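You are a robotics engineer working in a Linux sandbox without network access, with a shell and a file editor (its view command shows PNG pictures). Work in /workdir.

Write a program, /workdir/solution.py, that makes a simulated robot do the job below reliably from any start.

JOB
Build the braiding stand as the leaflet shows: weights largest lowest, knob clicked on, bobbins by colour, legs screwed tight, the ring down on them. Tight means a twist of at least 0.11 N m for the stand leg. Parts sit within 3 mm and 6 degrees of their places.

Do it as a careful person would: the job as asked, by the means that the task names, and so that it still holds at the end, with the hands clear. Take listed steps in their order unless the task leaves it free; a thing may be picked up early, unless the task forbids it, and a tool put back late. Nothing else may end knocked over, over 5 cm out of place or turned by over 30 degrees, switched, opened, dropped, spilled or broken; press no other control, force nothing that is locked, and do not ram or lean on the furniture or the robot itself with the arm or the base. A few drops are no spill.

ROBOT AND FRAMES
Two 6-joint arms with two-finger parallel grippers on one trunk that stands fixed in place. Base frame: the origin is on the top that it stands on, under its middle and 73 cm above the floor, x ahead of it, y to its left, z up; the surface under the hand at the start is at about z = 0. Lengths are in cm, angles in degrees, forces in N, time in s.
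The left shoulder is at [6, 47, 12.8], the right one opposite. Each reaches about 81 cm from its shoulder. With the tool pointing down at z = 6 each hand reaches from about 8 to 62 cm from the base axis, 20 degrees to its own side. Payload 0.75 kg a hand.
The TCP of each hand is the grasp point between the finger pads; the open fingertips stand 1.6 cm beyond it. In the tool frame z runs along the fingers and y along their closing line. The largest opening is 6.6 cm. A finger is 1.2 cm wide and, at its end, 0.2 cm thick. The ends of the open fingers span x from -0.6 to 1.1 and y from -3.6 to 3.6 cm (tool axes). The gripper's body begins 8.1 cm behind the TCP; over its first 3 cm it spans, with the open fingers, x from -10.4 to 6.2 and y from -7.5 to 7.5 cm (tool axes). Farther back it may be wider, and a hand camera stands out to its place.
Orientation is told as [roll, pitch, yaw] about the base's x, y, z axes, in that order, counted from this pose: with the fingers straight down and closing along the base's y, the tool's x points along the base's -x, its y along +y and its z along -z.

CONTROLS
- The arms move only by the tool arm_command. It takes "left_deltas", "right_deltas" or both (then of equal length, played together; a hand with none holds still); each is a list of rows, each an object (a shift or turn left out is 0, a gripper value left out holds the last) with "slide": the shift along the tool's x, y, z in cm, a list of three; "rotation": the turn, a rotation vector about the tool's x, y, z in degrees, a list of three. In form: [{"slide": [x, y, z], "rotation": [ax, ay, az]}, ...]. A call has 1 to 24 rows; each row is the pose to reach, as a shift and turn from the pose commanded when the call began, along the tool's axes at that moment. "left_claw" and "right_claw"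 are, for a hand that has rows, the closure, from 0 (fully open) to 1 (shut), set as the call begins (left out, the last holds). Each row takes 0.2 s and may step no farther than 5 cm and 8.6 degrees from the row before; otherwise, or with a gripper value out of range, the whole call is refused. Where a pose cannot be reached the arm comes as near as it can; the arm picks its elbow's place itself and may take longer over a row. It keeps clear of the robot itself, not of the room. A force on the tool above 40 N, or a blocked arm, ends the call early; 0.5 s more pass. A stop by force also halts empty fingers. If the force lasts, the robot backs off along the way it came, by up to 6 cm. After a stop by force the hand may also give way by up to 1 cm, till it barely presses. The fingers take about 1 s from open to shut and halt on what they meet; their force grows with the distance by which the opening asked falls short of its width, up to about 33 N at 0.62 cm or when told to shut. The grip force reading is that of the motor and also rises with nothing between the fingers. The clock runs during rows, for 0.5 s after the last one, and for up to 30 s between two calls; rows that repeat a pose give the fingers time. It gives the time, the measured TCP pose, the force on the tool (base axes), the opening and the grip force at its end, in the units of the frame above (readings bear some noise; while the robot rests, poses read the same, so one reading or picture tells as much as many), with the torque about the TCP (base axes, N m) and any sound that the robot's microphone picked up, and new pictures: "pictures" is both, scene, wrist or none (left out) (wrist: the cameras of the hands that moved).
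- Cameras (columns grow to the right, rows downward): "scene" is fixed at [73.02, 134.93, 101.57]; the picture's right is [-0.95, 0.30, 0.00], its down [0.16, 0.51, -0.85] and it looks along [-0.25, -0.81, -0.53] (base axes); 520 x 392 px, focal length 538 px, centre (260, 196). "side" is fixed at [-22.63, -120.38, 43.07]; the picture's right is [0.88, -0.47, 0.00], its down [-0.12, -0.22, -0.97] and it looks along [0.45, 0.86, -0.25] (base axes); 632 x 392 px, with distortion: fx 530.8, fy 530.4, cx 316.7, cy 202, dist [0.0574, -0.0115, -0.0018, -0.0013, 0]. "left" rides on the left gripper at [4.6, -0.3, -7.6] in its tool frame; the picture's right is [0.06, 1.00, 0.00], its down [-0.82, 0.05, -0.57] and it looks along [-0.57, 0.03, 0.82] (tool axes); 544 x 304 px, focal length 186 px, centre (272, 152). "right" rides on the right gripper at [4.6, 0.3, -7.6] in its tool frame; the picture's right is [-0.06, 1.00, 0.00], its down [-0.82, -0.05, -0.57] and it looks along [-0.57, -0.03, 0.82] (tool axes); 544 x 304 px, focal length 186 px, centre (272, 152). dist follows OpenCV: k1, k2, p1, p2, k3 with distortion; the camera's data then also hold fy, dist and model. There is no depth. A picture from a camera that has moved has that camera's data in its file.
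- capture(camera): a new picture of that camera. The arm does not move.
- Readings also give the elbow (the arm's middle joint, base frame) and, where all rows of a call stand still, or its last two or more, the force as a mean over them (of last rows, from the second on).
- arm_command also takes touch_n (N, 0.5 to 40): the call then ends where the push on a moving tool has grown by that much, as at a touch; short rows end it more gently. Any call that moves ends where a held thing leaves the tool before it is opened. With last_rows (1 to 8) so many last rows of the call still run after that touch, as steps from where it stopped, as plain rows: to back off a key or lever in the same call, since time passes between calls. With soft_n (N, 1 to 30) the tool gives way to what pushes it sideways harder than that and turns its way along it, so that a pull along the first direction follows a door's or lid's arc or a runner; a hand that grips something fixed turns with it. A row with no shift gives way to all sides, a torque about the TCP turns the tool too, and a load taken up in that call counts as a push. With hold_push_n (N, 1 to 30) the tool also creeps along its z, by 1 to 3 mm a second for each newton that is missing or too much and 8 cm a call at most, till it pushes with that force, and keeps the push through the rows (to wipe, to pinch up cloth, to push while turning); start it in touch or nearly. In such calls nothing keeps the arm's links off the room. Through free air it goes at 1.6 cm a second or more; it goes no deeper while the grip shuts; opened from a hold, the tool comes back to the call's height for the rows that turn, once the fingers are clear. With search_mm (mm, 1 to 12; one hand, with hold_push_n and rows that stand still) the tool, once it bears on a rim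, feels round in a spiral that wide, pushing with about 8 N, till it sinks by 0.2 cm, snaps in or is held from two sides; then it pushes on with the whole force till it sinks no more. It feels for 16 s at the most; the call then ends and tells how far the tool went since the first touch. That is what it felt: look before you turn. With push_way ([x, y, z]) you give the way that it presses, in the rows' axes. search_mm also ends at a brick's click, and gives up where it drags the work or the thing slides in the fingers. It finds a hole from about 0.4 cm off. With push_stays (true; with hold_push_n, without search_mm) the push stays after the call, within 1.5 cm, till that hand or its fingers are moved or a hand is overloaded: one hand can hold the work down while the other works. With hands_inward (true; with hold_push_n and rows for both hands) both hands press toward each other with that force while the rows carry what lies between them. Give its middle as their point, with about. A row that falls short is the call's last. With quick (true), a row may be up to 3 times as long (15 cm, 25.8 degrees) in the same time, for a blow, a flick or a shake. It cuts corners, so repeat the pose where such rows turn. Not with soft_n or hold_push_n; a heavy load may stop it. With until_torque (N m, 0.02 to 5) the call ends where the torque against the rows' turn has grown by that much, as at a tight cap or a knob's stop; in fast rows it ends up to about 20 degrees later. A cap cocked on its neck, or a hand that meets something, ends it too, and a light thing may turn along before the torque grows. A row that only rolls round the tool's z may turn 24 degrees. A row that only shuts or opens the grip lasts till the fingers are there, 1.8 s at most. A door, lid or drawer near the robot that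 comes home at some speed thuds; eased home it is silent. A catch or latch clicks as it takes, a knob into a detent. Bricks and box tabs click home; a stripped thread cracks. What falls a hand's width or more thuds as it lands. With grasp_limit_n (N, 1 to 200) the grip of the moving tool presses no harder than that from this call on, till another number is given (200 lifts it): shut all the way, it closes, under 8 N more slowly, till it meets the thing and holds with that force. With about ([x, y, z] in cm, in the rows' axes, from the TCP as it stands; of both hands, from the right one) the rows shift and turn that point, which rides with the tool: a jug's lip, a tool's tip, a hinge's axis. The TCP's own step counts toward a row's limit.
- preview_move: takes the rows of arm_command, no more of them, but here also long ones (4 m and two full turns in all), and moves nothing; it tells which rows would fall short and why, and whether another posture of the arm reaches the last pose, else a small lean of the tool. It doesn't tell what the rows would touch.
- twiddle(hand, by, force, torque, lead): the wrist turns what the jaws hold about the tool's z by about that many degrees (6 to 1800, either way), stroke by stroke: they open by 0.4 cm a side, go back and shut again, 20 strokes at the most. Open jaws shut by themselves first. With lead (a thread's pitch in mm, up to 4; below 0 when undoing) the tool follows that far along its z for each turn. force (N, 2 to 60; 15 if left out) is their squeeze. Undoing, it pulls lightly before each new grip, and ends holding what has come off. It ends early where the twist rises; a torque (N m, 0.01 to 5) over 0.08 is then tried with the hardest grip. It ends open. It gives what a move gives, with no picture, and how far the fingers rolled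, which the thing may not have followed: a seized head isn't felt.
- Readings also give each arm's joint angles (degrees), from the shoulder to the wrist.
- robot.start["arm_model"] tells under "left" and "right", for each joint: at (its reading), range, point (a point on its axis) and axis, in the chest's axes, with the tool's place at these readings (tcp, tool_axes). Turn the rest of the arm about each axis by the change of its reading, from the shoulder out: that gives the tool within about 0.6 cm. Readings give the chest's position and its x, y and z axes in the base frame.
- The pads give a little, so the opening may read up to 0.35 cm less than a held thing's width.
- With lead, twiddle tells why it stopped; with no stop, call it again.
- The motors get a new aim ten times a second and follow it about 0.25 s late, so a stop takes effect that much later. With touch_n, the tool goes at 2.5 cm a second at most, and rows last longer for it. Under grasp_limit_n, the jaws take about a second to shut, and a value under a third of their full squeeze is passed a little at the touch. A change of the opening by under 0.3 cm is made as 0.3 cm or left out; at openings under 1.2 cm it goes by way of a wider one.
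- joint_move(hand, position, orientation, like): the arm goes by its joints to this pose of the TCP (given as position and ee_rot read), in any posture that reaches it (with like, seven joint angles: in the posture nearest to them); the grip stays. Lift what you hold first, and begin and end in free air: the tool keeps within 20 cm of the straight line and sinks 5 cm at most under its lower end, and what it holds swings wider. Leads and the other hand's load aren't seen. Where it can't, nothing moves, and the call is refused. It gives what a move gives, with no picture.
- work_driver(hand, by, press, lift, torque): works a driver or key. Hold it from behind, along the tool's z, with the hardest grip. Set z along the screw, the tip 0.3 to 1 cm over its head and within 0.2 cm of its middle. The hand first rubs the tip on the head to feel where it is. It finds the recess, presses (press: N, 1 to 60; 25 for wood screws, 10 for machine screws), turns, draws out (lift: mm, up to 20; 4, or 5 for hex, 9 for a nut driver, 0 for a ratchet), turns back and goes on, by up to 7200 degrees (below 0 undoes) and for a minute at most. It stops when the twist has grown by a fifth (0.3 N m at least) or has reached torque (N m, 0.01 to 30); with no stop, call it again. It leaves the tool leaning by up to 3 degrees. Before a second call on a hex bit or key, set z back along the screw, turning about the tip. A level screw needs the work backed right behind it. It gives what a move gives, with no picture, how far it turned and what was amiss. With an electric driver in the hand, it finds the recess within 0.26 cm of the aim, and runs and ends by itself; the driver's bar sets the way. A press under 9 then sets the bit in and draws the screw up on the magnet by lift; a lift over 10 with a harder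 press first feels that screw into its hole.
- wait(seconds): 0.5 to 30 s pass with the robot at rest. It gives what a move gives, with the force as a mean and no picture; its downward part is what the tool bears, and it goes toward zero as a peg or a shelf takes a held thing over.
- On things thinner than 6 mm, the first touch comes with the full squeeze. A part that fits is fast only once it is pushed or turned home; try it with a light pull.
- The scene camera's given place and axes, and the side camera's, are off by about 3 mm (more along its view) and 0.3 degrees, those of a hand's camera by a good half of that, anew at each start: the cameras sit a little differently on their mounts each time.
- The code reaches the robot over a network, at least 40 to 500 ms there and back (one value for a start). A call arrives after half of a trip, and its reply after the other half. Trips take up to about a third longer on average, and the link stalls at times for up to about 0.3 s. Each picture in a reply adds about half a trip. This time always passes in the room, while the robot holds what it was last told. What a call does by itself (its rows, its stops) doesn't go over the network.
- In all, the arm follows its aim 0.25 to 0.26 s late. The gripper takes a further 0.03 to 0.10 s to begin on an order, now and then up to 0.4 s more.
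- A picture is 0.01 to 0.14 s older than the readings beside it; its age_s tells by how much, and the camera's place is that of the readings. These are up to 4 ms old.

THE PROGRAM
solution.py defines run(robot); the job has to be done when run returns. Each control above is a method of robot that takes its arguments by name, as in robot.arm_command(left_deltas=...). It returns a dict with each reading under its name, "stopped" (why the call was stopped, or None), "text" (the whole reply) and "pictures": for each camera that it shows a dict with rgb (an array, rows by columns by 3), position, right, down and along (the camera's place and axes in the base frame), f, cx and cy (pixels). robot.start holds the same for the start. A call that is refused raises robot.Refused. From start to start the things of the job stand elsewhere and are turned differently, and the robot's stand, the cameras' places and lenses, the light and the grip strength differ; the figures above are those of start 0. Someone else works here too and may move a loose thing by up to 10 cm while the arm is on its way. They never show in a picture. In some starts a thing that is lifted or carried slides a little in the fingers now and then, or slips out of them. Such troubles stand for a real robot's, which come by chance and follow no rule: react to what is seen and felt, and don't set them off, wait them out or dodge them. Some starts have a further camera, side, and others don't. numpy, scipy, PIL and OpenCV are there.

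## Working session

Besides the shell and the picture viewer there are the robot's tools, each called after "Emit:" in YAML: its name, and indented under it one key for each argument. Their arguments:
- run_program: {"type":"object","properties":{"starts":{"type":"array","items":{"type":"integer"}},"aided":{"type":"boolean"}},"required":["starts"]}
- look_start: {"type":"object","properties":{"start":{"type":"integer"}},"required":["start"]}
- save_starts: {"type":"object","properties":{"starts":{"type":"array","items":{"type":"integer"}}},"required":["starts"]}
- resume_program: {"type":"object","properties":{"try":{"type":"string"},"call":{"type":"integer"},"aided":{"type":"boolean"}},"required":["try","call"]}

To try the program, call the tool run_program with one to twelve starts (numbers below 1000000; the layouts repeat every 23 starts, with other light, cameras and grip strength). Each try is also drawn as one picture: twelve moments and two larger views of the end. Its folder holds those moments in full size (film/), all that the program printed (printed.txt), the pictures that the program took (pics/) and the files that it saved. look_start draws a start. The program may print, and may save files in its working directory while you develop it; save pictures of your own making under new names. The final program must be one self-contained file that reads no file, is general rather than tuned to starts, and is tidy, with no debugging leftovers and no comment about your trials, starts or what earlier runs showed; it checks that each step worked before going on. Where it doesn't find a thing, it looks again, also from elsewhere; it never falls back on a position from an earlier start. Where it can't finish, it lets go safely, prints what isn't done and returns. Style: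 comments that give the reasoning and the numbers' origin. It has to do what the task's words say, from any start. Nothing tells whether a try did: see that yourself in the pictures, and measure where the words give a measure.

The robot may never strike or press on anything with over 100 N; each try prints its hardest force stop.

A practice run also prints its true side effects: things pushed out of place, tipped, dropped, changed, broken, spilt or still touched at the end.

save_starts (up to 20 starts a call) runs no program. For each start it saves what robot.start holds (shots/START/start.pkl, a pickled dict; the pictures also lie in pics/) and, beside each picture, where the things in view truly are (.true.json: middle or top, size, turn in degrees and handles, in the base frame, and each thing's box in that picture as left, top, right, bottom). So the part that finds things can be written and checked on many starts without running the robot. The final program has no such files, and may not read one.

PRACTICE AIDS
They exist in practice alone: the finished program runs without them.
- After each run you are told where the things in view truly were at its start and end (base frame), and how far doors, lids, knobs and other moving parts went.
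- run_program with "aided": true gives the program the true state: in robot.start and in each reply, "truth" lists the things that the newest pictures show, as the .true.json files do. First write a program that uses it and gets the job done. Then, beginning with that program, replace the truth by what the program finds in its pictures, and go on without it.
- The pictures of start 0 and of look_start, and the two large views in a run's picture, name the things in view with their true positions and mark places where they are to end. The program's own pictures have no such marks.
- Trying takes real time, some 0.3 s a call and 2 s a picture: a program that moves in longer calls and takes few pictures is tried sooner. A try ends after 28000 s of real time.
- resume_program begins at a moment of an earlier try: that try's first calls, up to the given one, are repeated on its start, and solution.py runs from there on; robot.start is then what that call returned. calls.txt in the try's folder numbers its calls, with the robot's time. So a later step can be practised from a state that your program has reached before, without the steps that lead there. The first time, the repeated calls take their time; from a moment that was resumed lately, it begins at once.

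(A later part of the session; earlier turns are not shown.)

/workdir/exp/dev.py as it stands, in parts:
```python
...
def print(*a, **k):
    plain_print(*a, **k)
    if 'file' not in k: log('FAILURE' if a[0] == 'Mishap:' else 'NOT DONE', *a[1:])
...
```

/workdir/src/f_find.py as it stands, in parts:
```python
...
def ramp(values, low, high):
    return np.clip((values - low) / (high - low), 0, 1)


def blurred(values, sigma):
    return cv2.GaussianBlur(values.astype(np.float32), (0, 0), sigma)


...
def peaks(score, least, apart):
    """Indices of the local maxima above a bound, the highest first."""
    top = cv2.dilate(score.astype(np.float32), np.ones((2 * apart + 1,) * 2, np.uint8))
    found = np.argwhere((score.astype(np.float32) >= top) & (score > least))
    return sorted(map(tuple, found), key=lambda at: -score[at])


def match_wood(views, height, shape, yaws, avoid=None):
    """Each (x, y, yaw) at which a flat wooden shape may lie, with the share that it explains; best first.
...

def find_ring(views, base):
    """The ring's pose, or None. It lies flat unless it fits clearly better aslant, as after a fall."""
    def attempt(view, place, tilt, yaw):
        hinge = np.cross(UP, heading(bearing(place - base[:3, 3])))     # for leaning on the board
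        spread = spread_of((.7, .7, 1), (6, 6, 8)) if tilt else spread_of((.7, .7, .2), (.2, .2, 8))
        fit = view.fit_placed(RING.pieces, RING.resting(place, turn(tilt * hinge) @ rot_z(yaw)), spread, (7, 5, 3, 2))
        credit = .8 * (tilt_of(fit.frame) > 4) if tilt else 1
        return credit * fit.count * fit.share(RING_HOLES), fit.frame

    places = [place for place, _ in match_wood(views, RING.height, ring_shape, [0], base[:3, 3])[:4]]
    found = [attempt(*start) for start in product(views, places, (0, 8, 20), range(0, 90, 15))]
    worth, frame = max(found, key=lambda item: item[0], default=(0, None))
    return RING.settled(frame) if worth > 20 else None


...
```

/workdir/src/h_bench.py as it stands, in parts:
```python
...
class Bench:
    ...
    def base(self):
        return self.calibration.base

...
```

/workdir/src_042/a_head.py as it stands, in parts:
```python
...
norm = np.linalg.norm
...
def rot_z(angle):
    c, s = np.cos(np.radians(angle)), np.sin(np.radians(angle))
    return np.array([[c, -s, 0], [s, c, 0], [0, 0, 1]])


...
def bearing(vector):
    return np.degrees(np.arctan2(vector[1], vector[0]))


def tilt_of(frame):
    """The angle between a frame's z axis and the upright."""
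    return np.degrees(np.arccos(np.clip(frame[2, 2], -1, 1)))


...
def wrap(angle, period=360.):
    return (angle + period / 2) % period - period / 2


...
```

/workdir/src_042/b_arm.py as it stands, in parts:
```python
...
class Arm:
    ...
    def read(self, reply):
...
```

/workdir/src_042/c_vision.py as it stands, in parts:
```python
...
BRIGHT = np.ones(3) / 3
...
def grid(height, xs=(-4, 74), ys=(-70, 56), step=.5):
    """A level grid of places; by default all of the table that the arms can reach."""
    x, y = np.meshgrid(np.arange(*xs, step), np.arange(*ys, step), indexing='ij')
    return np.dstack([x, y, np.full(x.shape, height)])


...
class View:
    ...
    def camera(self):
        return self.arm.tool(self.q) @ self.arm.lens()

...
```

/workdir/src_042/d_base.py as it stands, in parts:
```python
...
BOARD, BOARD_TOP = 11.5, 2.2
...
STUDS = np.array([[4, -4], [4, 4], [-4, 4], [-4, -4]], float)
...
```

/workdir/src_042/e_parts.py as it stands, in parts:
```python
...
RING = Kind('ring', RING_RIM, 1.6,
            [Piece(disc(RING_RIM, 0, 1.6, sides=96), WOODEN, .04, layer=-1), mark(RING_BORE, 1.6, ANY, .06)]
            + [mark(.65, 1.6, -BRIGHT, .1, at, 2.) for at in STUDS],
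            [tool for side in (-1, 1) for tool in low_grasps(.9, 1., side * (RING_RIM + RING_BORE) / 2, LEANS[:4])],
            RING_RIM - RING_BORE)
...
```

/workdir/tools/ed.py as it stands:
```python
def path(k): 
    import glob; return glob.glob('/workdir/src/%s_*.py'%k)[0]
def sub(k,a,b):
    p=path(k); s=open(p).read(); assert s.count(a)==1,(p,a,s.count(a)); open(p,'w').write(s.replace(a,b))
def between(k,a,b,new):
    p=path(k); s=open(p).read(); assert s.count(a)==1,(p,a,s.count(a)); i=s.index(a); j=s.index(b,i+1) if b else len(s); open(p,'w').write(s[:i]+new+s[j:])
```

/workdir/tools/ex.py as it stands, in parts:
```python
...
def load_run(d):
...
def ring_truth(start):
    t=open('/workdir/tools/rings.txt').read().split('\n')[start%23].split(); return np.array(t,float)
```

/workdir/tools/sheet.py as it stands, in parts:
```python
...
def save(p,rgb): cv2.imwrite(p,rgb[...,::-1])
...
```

```bash
cd /workdir && cat tools/ex.py && cat src/d_base.py | head -40 && ls runs | tail -40 && cat tools/final.sh tools/mk.sh
```

```text
exec(open('/workdir/tools/env.py').read())
import pickle,os
def explored(d):
    """survey views of a dev run with the calibration as at the end of explore: (left views, right views, C)"""
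    r=rec(d); arms={k:Arm(Stub(r['start']),k) for k in ('left','right')}; C=Calibration([arms['left'],arms['right']])
    end=min(int(f.split('/')[-1][1:5]) for f in glob.glob(d+'/s*_world.jpg')); vs=[]
    for i,(n,kw,rp) in enumerate(r['calls'][:end]):
        if n=='capture':
            a=arms[kw['camera']]; p=dict(pic(rp)); p['rgb']=cv2.imdecode(p['rgb'],1)
            a.q=a.refined(a.q,camera_pose(p)@inverse(a.mount)); v=View(p,a); v.i=i+1; vs.append(v)
        elif 'left_position' in rp:
            for a in arms.values(): a.read(rp)
    return r,vs,C
class Replay:
    Refused=RuntimeError
    def __init__(s,r): s.start=r['start']; s.calls=list(r['calls'])
    def __getattr__(s,name):
        def call(**kw):
            n,k,rp=s.calls.pop(0); assert n==name,(n,name); rp=dict(rp)
            if rp.get('pictures'): rp['pictures']={c:{**p,'rgb':cv2.imdecode(p['rgb'],1)} for c,p in rp['pictures'].items()}
            return rp
        return call
def load_run(d):
    r,vs,C=explored(d); f=d+'/state.npy'
    if r['states']: C.state[:]=r['states'][min(r['states'])]['state']
    else:
        if not os.path.exists(f):
            b=Builder(Replay(r)); b.explore(); np.save(f,b.calibration.state)
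        C.state[:]=np.load(f)
    L=[v for v in vs if v.arm.side=='left']; R=[v for v in vs if v.arm.side=='right']
    return L[-11:-5],L,R,C
def ring_truth(start):
    t=open('/workdir/tools/rings.txt').read().split('\n')[start%23].split(); return np.array(t,float)
# ---------------------------------------------------------------- the base as a calibration target

# Sizes of the kit, measured in the hand cameras' pictures. The base's frame has its origin on the
# table under the rod, and the red triangle on its -y side.
BOARD, BOARD_TOP = 11.5, 2.2
ROD_TOP, PIN_TOP, STUD_TOP = 8.2, 4.4, 3.6
STUDS = np.array([[4, -4], [4, 4], [-4, 4], [-4, -4]], float)
PINS = np.array([rot_z(90 * k)[:2, :2] @ at for k in range(4) for at in ([3.1, -9.21], [9.21, -3.1])])
PIN_COLOURS = ['yellow', 'blue', 'green', 'red'] * 2    # the leaflet, anticlockwise from the triangle


def peg(radius, top, at, bottom=BOARD_TOP):
    return lathe([(radius, bottom), (radius, top - .1), (radius - .1, top)], (*at, 0), 16)


def base_pieces(seated=()):
    """The base's outlines; the parts that are seated on it, as (kind, place), hide some of them."""
    def covered(at):
        return max([place[2] + kind.height for kind, place in seated
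                    if norm(place[:2] - at) < 1 and kind is not RING], default=BOARD_TOP)

    board = np.vstack([box((-r, r), (-r, r), zs)
                       for r, zs in ((BOARD - .2, (0, BOARD_TOP)), (BOARD, (.2, BOARD_TOP - .2)))])
    pegs = ([(.39, ROD_TOP, (0, 0), -.5 * WARMER - .6 * BRIGHT)]
            + [(.25, PIN_TOP, at, .6 * WARMER - .5 * BRIGHT) for at in PINS]
            + [(.37, STUD_TOP, at, -WARMER) for at in STUDS])
    return ([Piece(board, WOODEN, .06, trust=.5, layer=-1)]
            + [Piece(lathe([(kind.radius + .1, 0), (kind.radius + .1, kind.height)], place))
               for kind, place in seated]
            + [Piece(peg(radius, top, at, covered(at)), colour)
               for radius, top, at, colour in pegs if covered(at) < top - .5])


class Calibration:
    """A Kalman filter for both arms' reading errors and the base's place, fed by views of the base.

    The state holds the 15 errors of each arm (6 joint offsets, 3 sags, 6 for the camera's mount),
    then x, y and yaw of the base.
    """

041_start157
041_start158
041_start159
042_start160
042_start161
042_start162
042_start163
042_start164
042_start165
042_start166
042_start167
042_start179
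042_start181
042_start202
042_start204
043_start168
043_start169
043_start170
043_start171
043_start172
043_start173
043_start174
043_start175
043_start176
043_start177
043_start178
043_start180
044_start182
044_start183
044_start184
044_start185
044_start186
044_start187
044_start188
044_start189
044_start190
044_start191
044_start225
044_start227
045_start189
#!/bin/bash
# builds the final solution.py: the sources without their debug lines
cd /workdir; cat src/[a-y]_*.py | grep -v '#D$' | python3 -c "
import sys,re
s=sys.stdin.read()
s=re.sub(r'\n{4,}','\n\n\n',s).rstrip()+'\n'
open('solution.py','w').write(s)"
python3 tools/lint.py solution.py; awk 'length>120{n++}END{print n" lines over 120"}' solution.py; wc -l solution.py
#!/bin/bash
# usage: mk.sh [skip letters w b l] [extra files]
cd /workdir; S="$1"; shift; (cat src/[a-y]_*.py exp/dev.py "$@"; echo; echo "SKIP = '$S'") > solution.py; python3 -c "import ast;ast.parse(open('solution.py').read())"
```

```bash
cd /workdir && cat > tools/t86.py <<'E'
exec(open('/workdir/tools/ex.py').read())
def match_holes(views, avoid):
    step=.25
    places=grid(RING.height,step=step); dark=count=0
    for view in views:
        tints,seen=view.tints(places)
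        seen=(blurred(seen,1/step)>.97)&(norm(places-view.camera[:3,3],axis=2)<60)
        b=tints@BRIGHT
        dark,count=dark+seen*ramp(blurred(b,1/step)-blurred(b,.35/step),0,.2),count+seen
    dark=np.float32(dark/np.maximum(count,1)*(norm(places[...,:2]-avoid[:2],axis=2)>BOARD))
    dark=blurred(dark,1)
    best=0
    for yaw in range(0,90,4):
        sh=[cv2.warpAffine(dark,np.float32([[1,0,y/step],[0,1,x/step]]),dark.shape[::-1]) for x,y in STUDS@rot_z(yaw)[:2,:2].T]
        best=np.maximum(best,np.min(sh,axis=0))
    return [(places[at],best[at]) for at in peaks(best,.05,16)]
ds=[d for d in sorted(glob.glob('runs/0[34]*_start*')) if d[5:8] in ('032','034','040','041','042','045')]
for d in ds[int(sys.argv[1])::2]:
    W,L,R,C=load_run(d); T=ring_truth(int(d.split('start')[1])); t0=time.time()
    m=match_holes(W,C.base[:3,3]); k=[i for i,(p,s) in enumerate(m) if norm(p[:2]-T[:2])<2.5]
    print('%s rank %s %.2f other %.2f err %.1f %.1fs |'%(d[5:],k[:1],m[k[0]][1] if k else 0,max([x[1] for i,x in enumerate(m) if i not in k],default=0),norm(m[k[0]][0][:2]-T[:2]) if k else -1,time.time()-t0),flush=True)
E
(python3 tools/t86.py 0 > /tmp/a0 2>&1 & python3 tools/t86.py 1 > /tmp/a1 2>&1; wait); cat /tmp/a0 /tmp/a1 | sort -k4 -n | cut -c1-70
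```

```text
032_start111 rank [0] 0.89 other 0.73 err 0.5 0.2s |
041_start157 rank [0] 0.89 other 0.73 err 0.2 0.2s |
042_start202 rank [0] 0.89 other 0.39 err 0.4 0.2s |
032_start102 rank [0] 0.90 other 0.66 err 0.1 0.2s |
032_start105 rank [0] 0.90 other 0.55 err 0.6 0.2s |
034_start113 rank [0] 0.90 other 0.58 err 0.8 0.2s |
040_start141 rank [0] 0.90 other 0.63 err 0.5 0.2s |
040_start143 rank [0] 0.91 other 0.60 err 0.1 0.2s |
042_start165 rank [0] 0.91 other 0.58 err 0.6 0.2s |
042_start166 rank [0] 0.91 other 0.51 err 0.4 0.2s |
032_start108 rank [0] 0.92 other 0.59 err 0.2 0.2s |
034_start121 rank [0] 0.92 other 0.66 err 0.5 0.2s |
040_start147 rank [0] 0.92 other 0.61 err 0.1 0.2s |
041_start148 rank [0] 0.92 other 0.63 err 0.4 0.2s |
041_start153 rank [0] 0.92 other 0.71 err 0.4 0.2s |
041_start154 rank [0] 0.92 other 0.61 err 0.4 0.2s |
041_start155 rank [0] 0.92 other 0.50 err 0.4 0.2s |
042_start160 rank [0] 0.92 other 0.68 err 1.0 0.2s |
042_start164 rank [0] 0.92 other 0.67 err 0.5 0.2s |
042_start204 rank [0] 0.92 other 0.62 err 0.6 0.2s |
032_start101 rank [0] 0.93 other 0.60 err 0.2 0.2s |
032_start103 rank [0] 0.93 other 0.56 err 0.8 0.2s |
032_start110 rank [0] 0.93 other 0.52 err 0.2 0.2s |
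034_start114 rank [0] 0.93 other 0.67 err 1.0 0.2s |
040_start145 rank [0] 0.93 other 0.66 err 0.5 0.2s |
041_start149 rank [0] 0.93 other 0.54 err 0.2 0.2s |
041_start151 rank [0] 0.93 other 0.57 err 0.5 0.2s |
041_start156 rank [0] 0.93 other 0.45 err 0.2 0.2s |
041_start159 rank [0] 0.93 other 0.41 err 0.8 0.2s |
042_start161 rank [0] 0.93 other 0.60 err 0.2 0.2s |
040_start138 rank [0] 0.94 other 0.63 err 0.2 0.2s |
040_start140 rank [0] 0.94 other 0.44 err 0.2 0.2s |
041_start150 rank [0] 0.94 other 0.53 err 0.4 0.2s |
042_start163 rank [0] 0.94 other 0.63 err 0.4 0.2s |
042_start179 rank [0] 0.94 other 0.56 err 0.2 0.2s |
045_start189 rank [0] 0.94 other 0.58 err 0.1 0.1s |
034_start112 rank [0] 0.95 other 0.50 err 0.4 0.2s |
034_start115 rank [0] 0.95 other 0.60 err 0.2 0.2s |
034_start116 rank [0] 0.95 other 0.64 err 0.3 0.2s |
034_start117 rank [0] 0.95 other 0.52 err 0.1 0.2s |
034_start118 rank [0] 0.95 other 0.67 err 0.5 0.2s |
034_start119 rank [0] 0.95 other 0.64 err 0.1 0.2s |
034_start120 rank [0] 0.95 other 0.59 err 0.1 0.2s |
034_start122 rank [0] 0.95 other 0.54 err 0.2 0.2s |
040_start136 rank [0] 0.95 other 0.63 err 0.6 0.2s |
040_start144 rank [0] 0.95 other 0.58 err 0.3 0.2s |
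041_start158 rank [0] 0.95 other 0.40 err 0.4 0.2s |
042_start162 rank [0] 0.95 other 0.51 err 0.3 0.2s |
042_start181 rank [0] 0.95 other 0.58 err 0.6 0.2s |
032_start107 rank [0] 0.96 other 0.52 err 0.4 0.2s |
032_start109 rank [0] 0.96 other 0.60 err 0.4 0.2s |
034_start123 rank [0] 0.96 other 0.57 err 0.4 0.2s |
040_start137 rank [0] 0.96 other 0.59 err 1.0 0.2s |
041_start152 rank [0] 0.96 other 0.58 err 0.4 0.2s |
042_start167 rank [0] 0.96 other 0.59 err 0.3 0.2s |
032_start100 rank [0] 0.97 other 0.37 err 0.4 0.2s |
032_start104 rank [0] 0.97 other 0.65 err 0.4 0.2s |
032_start106 rank [0] 0.97 other 0.57 err 0.4 0.2s |
040_start139 rank [0] 0.97 other 0.65 err 0.4 0.2s |
040_start142 rank [0] 0.97 other 0.72 err 0.3 0.2s |
040_start146 rank [0] 0.97 other 0.53 err 0.4 0.2s |
```

```bash
cd /workdir && cat > /tmp/e.py <<'E'
exec(open('/workdir/tools/ed.py').read())
sub('f','''def find_ring(views, base):
''','''def match_holes(views, avoid):
    """Places around which four dark spots lie like the ring's holes, best first; these stay crisp in any light."""
    step = .25
    places = grid(RING.height, step=step)
    votes = count = np.zeros(places.shape[:2])
    for view in views:
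        tints, seen = view.tints(places)
        seen = (blurred(seen, 1 / step) > .97) & (norm(places - view.camera[:3, 3], axis=2) < 60)
        dark = blurred(tints @ BRIGHT, 1 / step) - blurred(tints @ BRIGHT, .35 / step)
        votes, count = votes + seen * ramp(dark, 0, .2), count + seen
    dark = blurred(votes / np.maximum(count, 1) * (norm(places[..., :2] - avoid[:2], axis=2) > BOARD), 1)
    squares = [np.round(STUDS @ rot_z(yaw)[:2, :2] / step).astype(int) for yaw in range(0, 90, 4)]
    score = np.max([np.min([np.roll(dark, at, (0, 1)) for at in square], axis=0) for square in squares], axis=0)
    return [places[at] * [1, 1, 0] for at in peaks(score, .3, 16)]


def find_ring(views, base):
''')
sub('f','''    places = [place for place, _ in match_wood(views, RING.height, ring_shape, [0], base[:3, 3])[:4]]
''','''    places = [place for place, _ in match_wood(views, RING.height, ring_shape, [0], base[:3, 3])[:2]]
    places += match_holes(views, base[:3, 3])[:2]
''')
E
python3 /tmp/e.py && tools/mk.sh '' && cat > tools/t87.py <<'E'
exec(open('/workdir/tools/ex.py').read())
ds=[d for d in sorted(glob.glob('runs/0[34]*_start*')) if d[5:8] in ('032','034','040','041','042','045')]
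for d in ds[int(sys.argv[1])::2]:
    W,L,R,C=load_run(d); T=ring_truth(int(d.split('start')[1])); t0=time.time()
    m=match_holes(W,C.base[:3,3]); k=[i for i,p in enumerate(m) if norm(p[:2]-T[:2])<2.5]
    f=find_ring(W,C.base); t1=time.time()-t0
    mw=match_wood; globals()['match_wood']=lambda *a:[]; g=find_ring(W,C.base); globals()['match_wood']=mw
    e=lambda f:None if f is None else '%.1f %.0f %.0f'%(norm(f[:2,3]-T[:2]),wrap(bearing(f[:,0])-T[2],90),tilt_of(f))
    print(d[5:],k[:1],e(f),'|',e(g),'%.1fs'%t1,flush=True)
E
(python3 tools/t87.py 0 > /tmp/a0 2>&1 & python3 tools/t87.py 1 > /tmp/a1 2>&1; wait); cat /tmp/a0 /tmp/a1 | cut -c5-60 | paste - -
```

```text
start100 [0] 0.5 -1 0 | 0.5 -1 0 3.8s	start102 [0] 0.1 -1 0 | 0.1 -1 0 3.3s
start104 [0] 0.5 1 0 | 0.5 1 0 2.8s	start106 [0] 0.3 1 0 | 0.4 1 0 3.4s
start108 [0] 0.2 -0 0 | 0.2 -0 0 3.5s	start110 [0] 0.2 -1 0 | 0.2 -1 0 2.8s
start112 [0] 0.6 0 0 | 0.6 0 0 2.8s	start114 [0] 0.8 1 0 | 0.8 1 0 3.4s
start116 [0] 0.3 1 0 | 0.3 1 0 3.1s	start118 [0] 0.6 -0 0 | 0.6 -0 0 4.1s
start120 [0] 0.2 1 0 | 0.2 1 0 3.4s	start122 [0] 0.6 -0 0 | 0.6 -0 0 3.7s
start136 [0] 0.6 0 0 | 0.6 0 0 3.0s	start138 [0] 0.2 -1 0 | 0.2 -1 0 3.7s
start140 [0] 0.0 -0 0 | 0.0 -0 0 2.9s	start142 [0] 0.2 -1 0 | 0.2 -1 0 4.1s
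start144 [0] 0.3 0 0 | 0.3 0 0 4.2s	start146 [0] 0.4 -1 0 | 0.4 -1 0 3.5s
start148 [0] 0.2 -1 0 | 0.2 -1 0 3.4s	start150 [0] 0.5 0 0 | 0.5 0 0 3.7s
start152 [0] 0.4 0 0 | 0.4 0 0 3.4s	start154 [0] 0.4 -0 0 | 0.4 -0 0 3.7s
start156 [0] 0.4 -1 0 | 0.4 -1 0 2.9s	start158 [0] 0.5 0 0 | 0.5 0 0 2.9s
start160 [0] 0.8 1 0 | 0.8 1 0 3.8s	start162 [0] 0.5 1 0 | 0.5 1 0 3.8s
start164 [0] 0.5 -0 0 | 0.5 -0 0 4.1s	start166 [0] 0.4 1 0 | 0.4 1 0 3.5s
start179 [0] 0.2 -1 0 | 0.2 -1 0 2.9s	start202 [0] 0.3 -0 0 | 0.3 -0 0 3.2s
start189 [0] 0.3 1 0 | 0.3 1 0 3.9s	start101 [0] 0.1 -0 0 | 0.1 -0 0 3.3s
start103 [0] 0.9 0 0 | 0.9 0 0 3.6s	start105 [0] 0.5 -0 0 | 0.5 -0 0 3.2s
start107 [0] 0.3 -0 0 | 0.3 -0 0 2.9s	start109 [0] 0.3 -0 0 | 0.3 -0 0 4.1s
start111 [0] 0.6 0 0 | 0.6 0 0 3.5s	start113 [0] 0.9 -0 0 | 0.9 -0 0 3.7s
start115 [0] 0.1 -1 0 | 0.1 -1 0 3.6s	start117 [0] 0.0 -0 0 | 0.0 -0 0 3.9s
start119 [0] 0.1 -1 0 | 0.1 -1 0 3.8s	start121 [0] 0.2 0 0 | 0.2 0 0 4.3s
start123 [0] 0.3 -1 0 | 0.3 -1 0 3.8s	start137 [0] 0.8 1 0 | 0.8 1 0 3.7s
start139 [0] 0.5 1 0 | 0.5 1 0 2.9s	start141 [0] 0.6 -0 0 | 0.6 -0 0 3.7s
start143 [0] 0.1 1 0 | 0.1 1 0 3.6s	start145 [0] 0.5 0 0 | 0.4 0 0 3.9s
start147 [0] 0.2 -0 0 | 0.2 -0 0 3.8s	start149 [0] 0.7 0 0 | 0.7 0 0 3.1s
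start151 [0] 0.5 -1 0 | 0.5 -1 0 3.4s	start153 [0] 0.7 -0 0 | 0.7 -0 0 2.9s
start155 [0] 0.4 -0 0 | 0.4 -0 0 4.2s	start157 [0] 0.6 0 0 | 0.6 0 0 3.5s
start159 [0] 0.8 -0 0 | 0.8 -0 0 3.1s	start161 [0] 0.1 -1 0 | 0.1 -1 0 3.4s
start163 [0] 0.1 -0 0 | 0.1 -0 0 2.8s	start165 [0] 0.3 -1 0 | 0.3 -1 0 3.7s
start167 [0] 0.3 -0 0 | 0.3 -0 0 3.9s	start181 [0] 0.7 0 0 | 0.7 0 0 2.9s
start204 [0] 0.6 0 0 | 0.6 0 0 3.2s	
```

Emit:
save_starts:
  starts: [316,317,318,319,320,321,322,323,324,325,326,327,328,329,330,331,332,333,334,335]

```text
shots/316: start.pkl, pics/000_scene.true.json, pics/000_right.true.json, pics/000_left.true.json, pics/000_side.true.json
shots/317: start.pkl, pics/000_scene.true.json, pics/000_right.true.json, pics/000_left.true.json, pics/000_side.true.json
shots/318: start.pkl, pics/000_scene.true.json, pics/000_right.true.json, pics/000_left.true.json, pics/000_side.true.json
shots/319: start.pkl, pics/000_scene.true.json, pics/000_right.true.json, pics/000_left.true.json, pics/000_side.true.json
shots/320: start.pkl, pics/000_scene.true.json, pics/000_right.true.json, pics/000_left.true.json, pics/000_side.true.json
shots/321: start.pkl, pics/000_scene.true.json, pics/000_right.true.json, pics/000_left.true.json, pics/000_side.true.json
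shots/322: start.pkl, pics/000_scene.true.json, pics/000_right.true.json, pics/000_left.true.json, pics/000_side.true.json
shots/323: start.pkl, pics/000_scene.true.json, pics/000_right.true.json, pics/000_left.true.json, pics/000_side.true.json
shots/324: start.pkl, pics/000_scene.true.json, pics/000_right.true.json, pics/000_left.true.json, pics/000_side.true.json
shots/325: start.pkl, pics/000_scene.true.json, pics/000_right.true.json, pics/000_left.true.json, pics/000_side.true.json
shots/326: start.pkl, pics/000_scene.true.json, pics/000_right.true.json, pics/000_left.true.json, pics/000_side.true.json
shots/327: start.pkl, pics/000_scene.true.json, pics/000_right.true.json, pics/000_left.true.json, pics/000_side.true.json
shots/328: start.pkl, pics/000_scene.true.json, pics/000_right.true.json, pics/000_left.true.json, pics/000_side.true.json
shots/329: start.pkl, pics/000_scene.true.json, pics/000_right.true.json, pics/000_left.true.json, pics/000_side.true.json
shots/330: start.pkl, pics/000_scene.true.json, pics/000_right.true.json, pics/000_left.true.json, pics/000_side.true.json
shots/331: start.pkl, pics/000_scene.true.json, pics/000_right.true.json, pics/000_left.true.json, pics/000_side.true.json
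shots/332: start.pkl, pics/000_scene.true.json, pics/000_right.true.json, pics/000_left.true.json, pics/000_side.true.json
shots/333: start.pkl, pics/000_scene.true.json, pics/000_right.true.json, pics/000_left.true.json, pics/000_side.true.json
shots/334: start.pkl, pics/000_scene.true.json, pics/000_right.true.json, pics/000_left.true.json, pics/000_side.true.json
shots/335: start.pkl, pics/000_scene.true.json, pics/000_right.true.json, pics/000_left.true.json, pics/000_side.true.json
```

Emit:
save_starts:
  starts: [336,337,338,339,340,341,342,343,344,345,346,347,348,349,350,351,352,353,354,355]

```text
shots/336: start.pkl, pics/000_scene.true.json, pics/000_right.true.json, pics/000_left.true.json, pics/000_side.true.json
shots/337: start.pkl, pics/000_scene.true.json, pics/000_right.true.json, pics/000_left.true.json, pics/000_side.true.json
shots/338: start.pkl, pics/000_scene.true.json, pics/000_right.true.json, pics/000_left.true.json, pics/000_side.true.json
shots/339: start.pkl, pics/000_scene.true.json, pics/000_right.true.json, pics/000_left.true.json, pics/000_side.true.json
shots/340: start.pkl, pics/000_scene.true.json, pics/000_right.true.json, pics/000_left.true.json, pics/000_side.true.json
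shots/341: start.pkl, pics/000_scene.true.json, pics/000_right.true.json, pics/000_left.true.json, pics/000_side.true.json
shots/342: start.pkl, pics/000_scene.true.json, pics/000_right.true.json, pics/000_left.true.json, pics/000_side.true.json
shots/343: start.pkl, pics/000_scene.true.json, pics/000_right.true.json, pics/000_left.true.json, pics/000_side.true.json
shots/344: start.pkl, pics/000_scene.true.json, pics/000_right.true.json, pics/000_left.true.json, pics/000_side.true.json
shots/345: start.pkl, pics/000_scene.true.json, pics/000_right.true.json, pics/000_left.true.json, pics/000_side.true.json
shots/346: start.pkl, pics/000_scene.true.json, pics/000_right.true.json, pics/000_left.true.json, pics/000_side.true.json
shots/347: start.pkl, pics/000_scene.true.json, pics/000_right.true.json, pics/000_left.true.json, pics/000_side.true.json
shots/348: start.pkl, pics/000_scene.true.json, pics/000_right.true.json, pics/000_left.true.json, pics/000_side.true.json
shots/349: start.pkl, pics/000_scene.true.json, pics/000_right.true.json, pics/000_left.true.json, pics/000_side.true.json
shots/350: start.pkl, pics/000_scene.true.json, pics/000_right.true.json, pics/000_left.true.json, pics/000_side.true.json
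shots/351: start.pkl, pics/000_scene.true.json, pics/000_right.true.json, pics/000_left.true.json, pics/000_side.true.json
shots/352: start.pkl, pics/000_scene.true.json, pics/000_right.true.json, pics/000_left.true.json, pics/000_side.true.json
shots/353: start.pkl, pics/000_scene.true.json, pics/000_right.true.json, pics/000_left.true.json, pics/000_side.true.json
shots/354: start.pkl, pics/000_scene.true.json, pics/000_right.true.json, pics/000_left.true.json, pics/000_side.true.json
shots/355: start.pkl, pics/000_scene.true.json, pics/000_right.true.json, pics/000_left.true.json, pics/000_side.true.json
```

```bash
cd /workdir && ls shots | wc -l && ls shots/316 shots/316/pics
```

```text
103
shots/316:
pics
start.pkl

shots/316/pics:
000_left.json
000_left.png
000_left.true.json
000_right.json
000_right.png
000_right.true.json
000_scene.json
000_scene.png
000_scene.true.json
000_side.json
000_side.png
000_side.true.json
```

Emit:
save_starts:
  starts: [356,357,358,359,360,361,362,363,364,365,366,367,368,369,370,371,372,373,374,375]

```text
shots/356: start.pkl, pics/000_scene.true.json, pics/000_right.true.json, pics/000_left.true.json, pics/000_side.true.json
shots/357: start.pkl, pics/000_scene.true.json, pics/000_right.true.json, pics/000_left.true.json, pics/000_side.true.json
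shots/358: start.pkl, pics/000_scene.true.json, pics/000_right.true.json, pics/000_left.true.json, pics/000_side.true.json
shots/359: start.pkl, pics/000_scene.true.json, pics/000_right.true.json, pics/000_left.true.json, pics/000_side.true.json
shots/360: start.pkl, pics/000_scene.true.json, pics/000_right.true.json, pics/000_left.true.json, pics/000_side.true.json
shots/361: start.pkl, pics/000_scene.true.json, pics/000_right.true.json, pics/000_left.true.json, pics/000_side.true.json
shots/362: start.pkl, pics/000_scene.true.json, pics/000_right.true.json, pics/000_left.true.json, pics/000_side.true.json
shots/363: start.pkl, pics/000_scene.true.json, pics/000_right.true.json, pics/000_left.true.json, pics/000_side.true.json
shots/364: start.pkl, pics/000_scene.true.json, pics/000_right.true.json, pics/000_left.true.json, pics/000_side.true.json
shots/365: start.pkl, pics/000_scene.true.json, pics/000_right.true.json, pics/000_left.true.json, pics/000_side.true.json
shots/366: start.pkl, pics/000_scene.true.json, pics/000_right.true.json, pics/000_left.true.json, pics/000_side.true.json
shots/367: start.pkl, pics/000_scene.true.json, pics/000_right.true.json, pics/000_left.true.json, pics/000_side.true.json
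shots/368: start.pkl, pics/000_scene.true.json, pics/000_right.true.json, pics/000_left.true.json, pics/000_side.true.json
shots/369: start.pkl, pics/000_scene.true.json, pics/000_right.true.json, pics/000_left.true.json, pics/000_side.true.json
shots/370: start.pkl, pics/000_scene.true.json, pics/000_right.true.json, pics/000_left.true.json, pics/000_side.true.json
shots/371: start.pkl, pics/000_scene.true.json, pics/000_right.true.json, pics/000_left.true.json, pics/000_side.true.json
shots/372: start.pkl, pics/000_scene.true.json, pics/000_right.true.json, pics/000_left.true.json, pics/000_side.true.json
shots/373: start.pkl, pics/000_scene.true.json, pics/000_right.true.json, pics/000_left.true.json, pics/000_side.true.json
shots/374: start.pkl, pics/000_scene.true.json, pics/000_right.true.json, pics/000_left.true.json, pics/000_side.true.json
shots/375: start.pkl, pics/000_scene.true.json, pics/000_right.true.json, pics/000_left.true.json, pics/000_side.true.json
```

Emit:
save_starts:
  starts: [376,377,378,379,380,381,382,383,384,385,386,387,388,389,390,391,392,393,394,395]

```text
shots/376: start.pkl, pics/000_scene.true.json, pics/000_right.true.json, pics/000_left.true.json, pics/000_side.true.json
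shots/377: start.pkl, pics/000_scene.true.json, pics/000_right.true.json, pics/000_left.true.json, pics/000_side.true.json
shots/378: start.pkl, pics/000_scene.true.json, pics/000_right.true.json, pics/000_left.true.json, pics/000_side.true.json
shots/379: start.pkl, pics/000_scene.true.json, pics/000_right.true.json, pics/000_left.true.json, pics/000_side.true.json
shots/380: start.pkl, pics/000_scene.true.json, pics/000_right.true.json, pics/000_left.true.json, pics/000_side.true.json
shots/381: start.pkl, pics/000_scene.true.json, pics/000_right.true.json, pics/000_left.true.json, pics/000_side.true.json
shots/382: start.pkl, pics/000_scene.true.json, pics/000_right.true.json, pics/000_left.true.json, pics/000_side.true.json
shots/383: start.pkl, pics/000_scene.true.json, pics/000_right.true.json, pics/000_left.true.json, pics/000_side.true.json
shots/384: start.pkl, pics/000_scene.true.json, pics/000_right.true.json, pics/000_left.true.json, pics/000_side.true.json
shots/385: start.pkl, pics/000_scene.true.json, pics/000_right.true.json, pics/000_left.true.json, pics/000_side.true.json
shots/386: start.pkl, pics/000_scene.true.json, pics/000_right.true.json, pics/000_left.true.json, pics/000_side.true.json
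shots/387: start.pkl, pics/000_scene.true.json, pics/000_right.true.json, pics/000_left.true.json, pics/000_side.true.json
shots/388: start.pkl, pics/000_scene.true.json, pics/000_right.true.json, pics/000_left.true.json, pics/000_side.true.json
shots/389: start.pkl, pics/000_scene.true.json, pics/000_right.true.json, pics/000_left.true.json, pics/000_side.true.json
shots/390: start.pkl, pics/000_scene.true.json, pics/000_right.true.json, pics/000_left.true.json, pics/000_side.true.json
shots/391: start.pkl, pics/000_scene.true.json, pics/000_right.true.json, pics/000_left.true.json, pics/000_side.true.json
shots/392: start.pkl, pics/000_scene.true.json, pics/000_right.true.json, pics/000_left.true.json, pics/000_side.true.json
shots/393: start.pkl, pics/000_scene.true.json, pics/000_right.true.json, pics/000_left.true.json, pics/000_side.true.json
shots/394: start.pkl, pics/000_scene.true.json, pics/000_right.true.json, pics/000_left.true.json, pics/000_side.true.json
shots/395: start.pkl, pics/000_scene.true.json, pics/000_right.true.json, pics/000_left.true.json, pics/000_side.true.json
```

```bash
cd /workdir && cat > tools/t88.py <<'E'
import cv2,numpy as np,glob,os
rows=[]
for d in sorted(glob.glob('shots/*'),key=lambda s:int(s.split('/')[1])):
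    n=int(d.split('/')[1]); r=[n]
    for c in ('left','right'):
        im=cv2.imread(d+'/pics/000_%s.png'%c)[...,::-1].astype(np.float32)
        lg=np.log(im+10); red=lg[...,0]-lg[...,1]
        reg=(slice(0,200),slice(60,484))
        t=im[reg].reshape(-1,3); rr=red[reg].ravel(); tb=t[rr<np.percentile(rr,40)]
        med=np.median(tb,0); l=np.log(med+10)
        g=im.mean(2); hp=g-cv2.GaussianBlur(g,(0,0),1.5)
        noise=np.median(abs(hp[reg]))
        gr=np.hypot(cv2.Sobel(g,-1,1,0),cv2.Sobel(g,-1,0,1)); gb=cv2.GaussianBlur(g,(0,0),1.5); grb=np.hypot(cv2.Sobel(gb,-1,1,0),cv2.Sobel(gb,-1,0,1))
        sharp=np.percentile(gr,99.5)/np.percentile(grb,99.5)
        r+=[med.mean(),(t.max(1)>250).mean()*100,l[0]-l[1],l[0]-l[2],noise,sharp]
    rows.append(r)
R=np.array(rows); np.save('/tmp/light.npy',R)
names=['bright','over','red','warm','noise','sharp']
for s,o in (('L',1),('R',7)):
    for k,nm in enumerate(names):
        i=np.argsort(R[:,o+k]); f=lambda j:'%d:%.2f'%(R[j,0],R[j,o+k])
        print(s,nm,'low',' '.join(map(f,i[:4])),'| med %.2f |'%np.median(R[:,o+k]),'high',' '.join(map(f,i[-5:])),'| 189: %.2f'%R[R[:,0]==189,o+k][0])
E
python3 tools/t88.py
```

```text
L bright low 20:115.67 377:117.67 392:118.67 27:119.67 | med 157.00 | high 357:199.67 385:200.33 322:210.67 347:211.00 136:213.00 | 189: 169.33
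L over low 6:0.00 12:0.00 15:0.00 14:0.00 | med 0.12 | high 21:22.84 136:28.15 357:28.38 322:28.79 347:35.50 | 189: 9.38
L red low 374:-0.25 40:-0.22 319:-0.17 362:-0.17 | med -0.09 | high 329:-0.04 373:-0.04 12:-0.03 392:-0.03 385:-0.02 | 189: -0.05
L warm low 374:-0.25 40:-0.17 362:-0.12 319:-0.10 | med 0.02 | high 392:0.14 21:0.14 385:0.15 373:0.16 12:0.17 | 189: 0.08
L noise low 23:0.68 353:0.71 340:0.73 314:0.73 | med 1.18 | high 370:1.92 344:1.92 19:1.94 389:1.98 311:1.99 | 189: 1.58
L sharp low 314:1.54 324:1.57 34:1.58 8:1.59 | med 2.02 | high 345:2.48 302:2.50 325:2.54 372:2.59 362:2.68 | 189: 1.62
R bright low 9:108.00 327:114.33 345:118.00 391:119.00 | med 157.67 | high 34:200.33 341:201.67 385:202.67 351:209.33 381:215.00 | 189: 191.33
R over low 2:0.00 5:0.00 7:0.00 9:0.00 | med 0.06 | high 330:9.68 365:10.13 19:10.21 351:14.56 34:18.39 | 189: 1.32
R red low 333:-0.26 366:-0.19 314:-0.19 351:-0.18 | med -0.10 | high 364:-0.04 1:-0.03 306:-0.03 385:-0.01 29:0.04 | 189: -0.10
R warm low 333:-0.24 366:-0.16 351:-0.13 353:-0.13 | med -0.01 | high 330:0.14 1:0.14 373:0.15 385:0.15 29:0.18 | 189: 0.01
R noise low 331:0.54 343:0.59 382:0.59 336:0.60 | med 1.18 | high 302:1.90 320:1.91 24:1.92 349:1.96 330:1.98 | 189: 1.77
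R sharp low 336:1.53 136:1.55 334:1.57 331:1.59 | med 2.00 | high 379:2.48 372:2.48 327:2.50 15:2.50 361:2.60 | 189: 1.64
```

```bash
cd /workdir && tools/mk.sh '' && cat > /tmp/m.py <<'E'
import cv2,numpy as np
ns=[347,322,357,385,381,351,34,374,333,392,29,373]
t=[]
for n in ns:
    p=[cv2.resize(cv2.imread('shots/%d/pics/000_%s.png'%(n,c)),None,fx=.45,fy=.45,interpolation=cv2.INTER_AREA) for c in ('left','right')]
    im=np.hstack(p); cv2.putText(im,str(n),(3,16),0,.6,(0,0,255),2); t.append(im)
cv2.imwrite('view/a.png',np.vstack([np.hstack(t[i:i+3]) for i in range(0,12,3)]))
E
python3 /tmp/m.py
```

```text
(no output)
```

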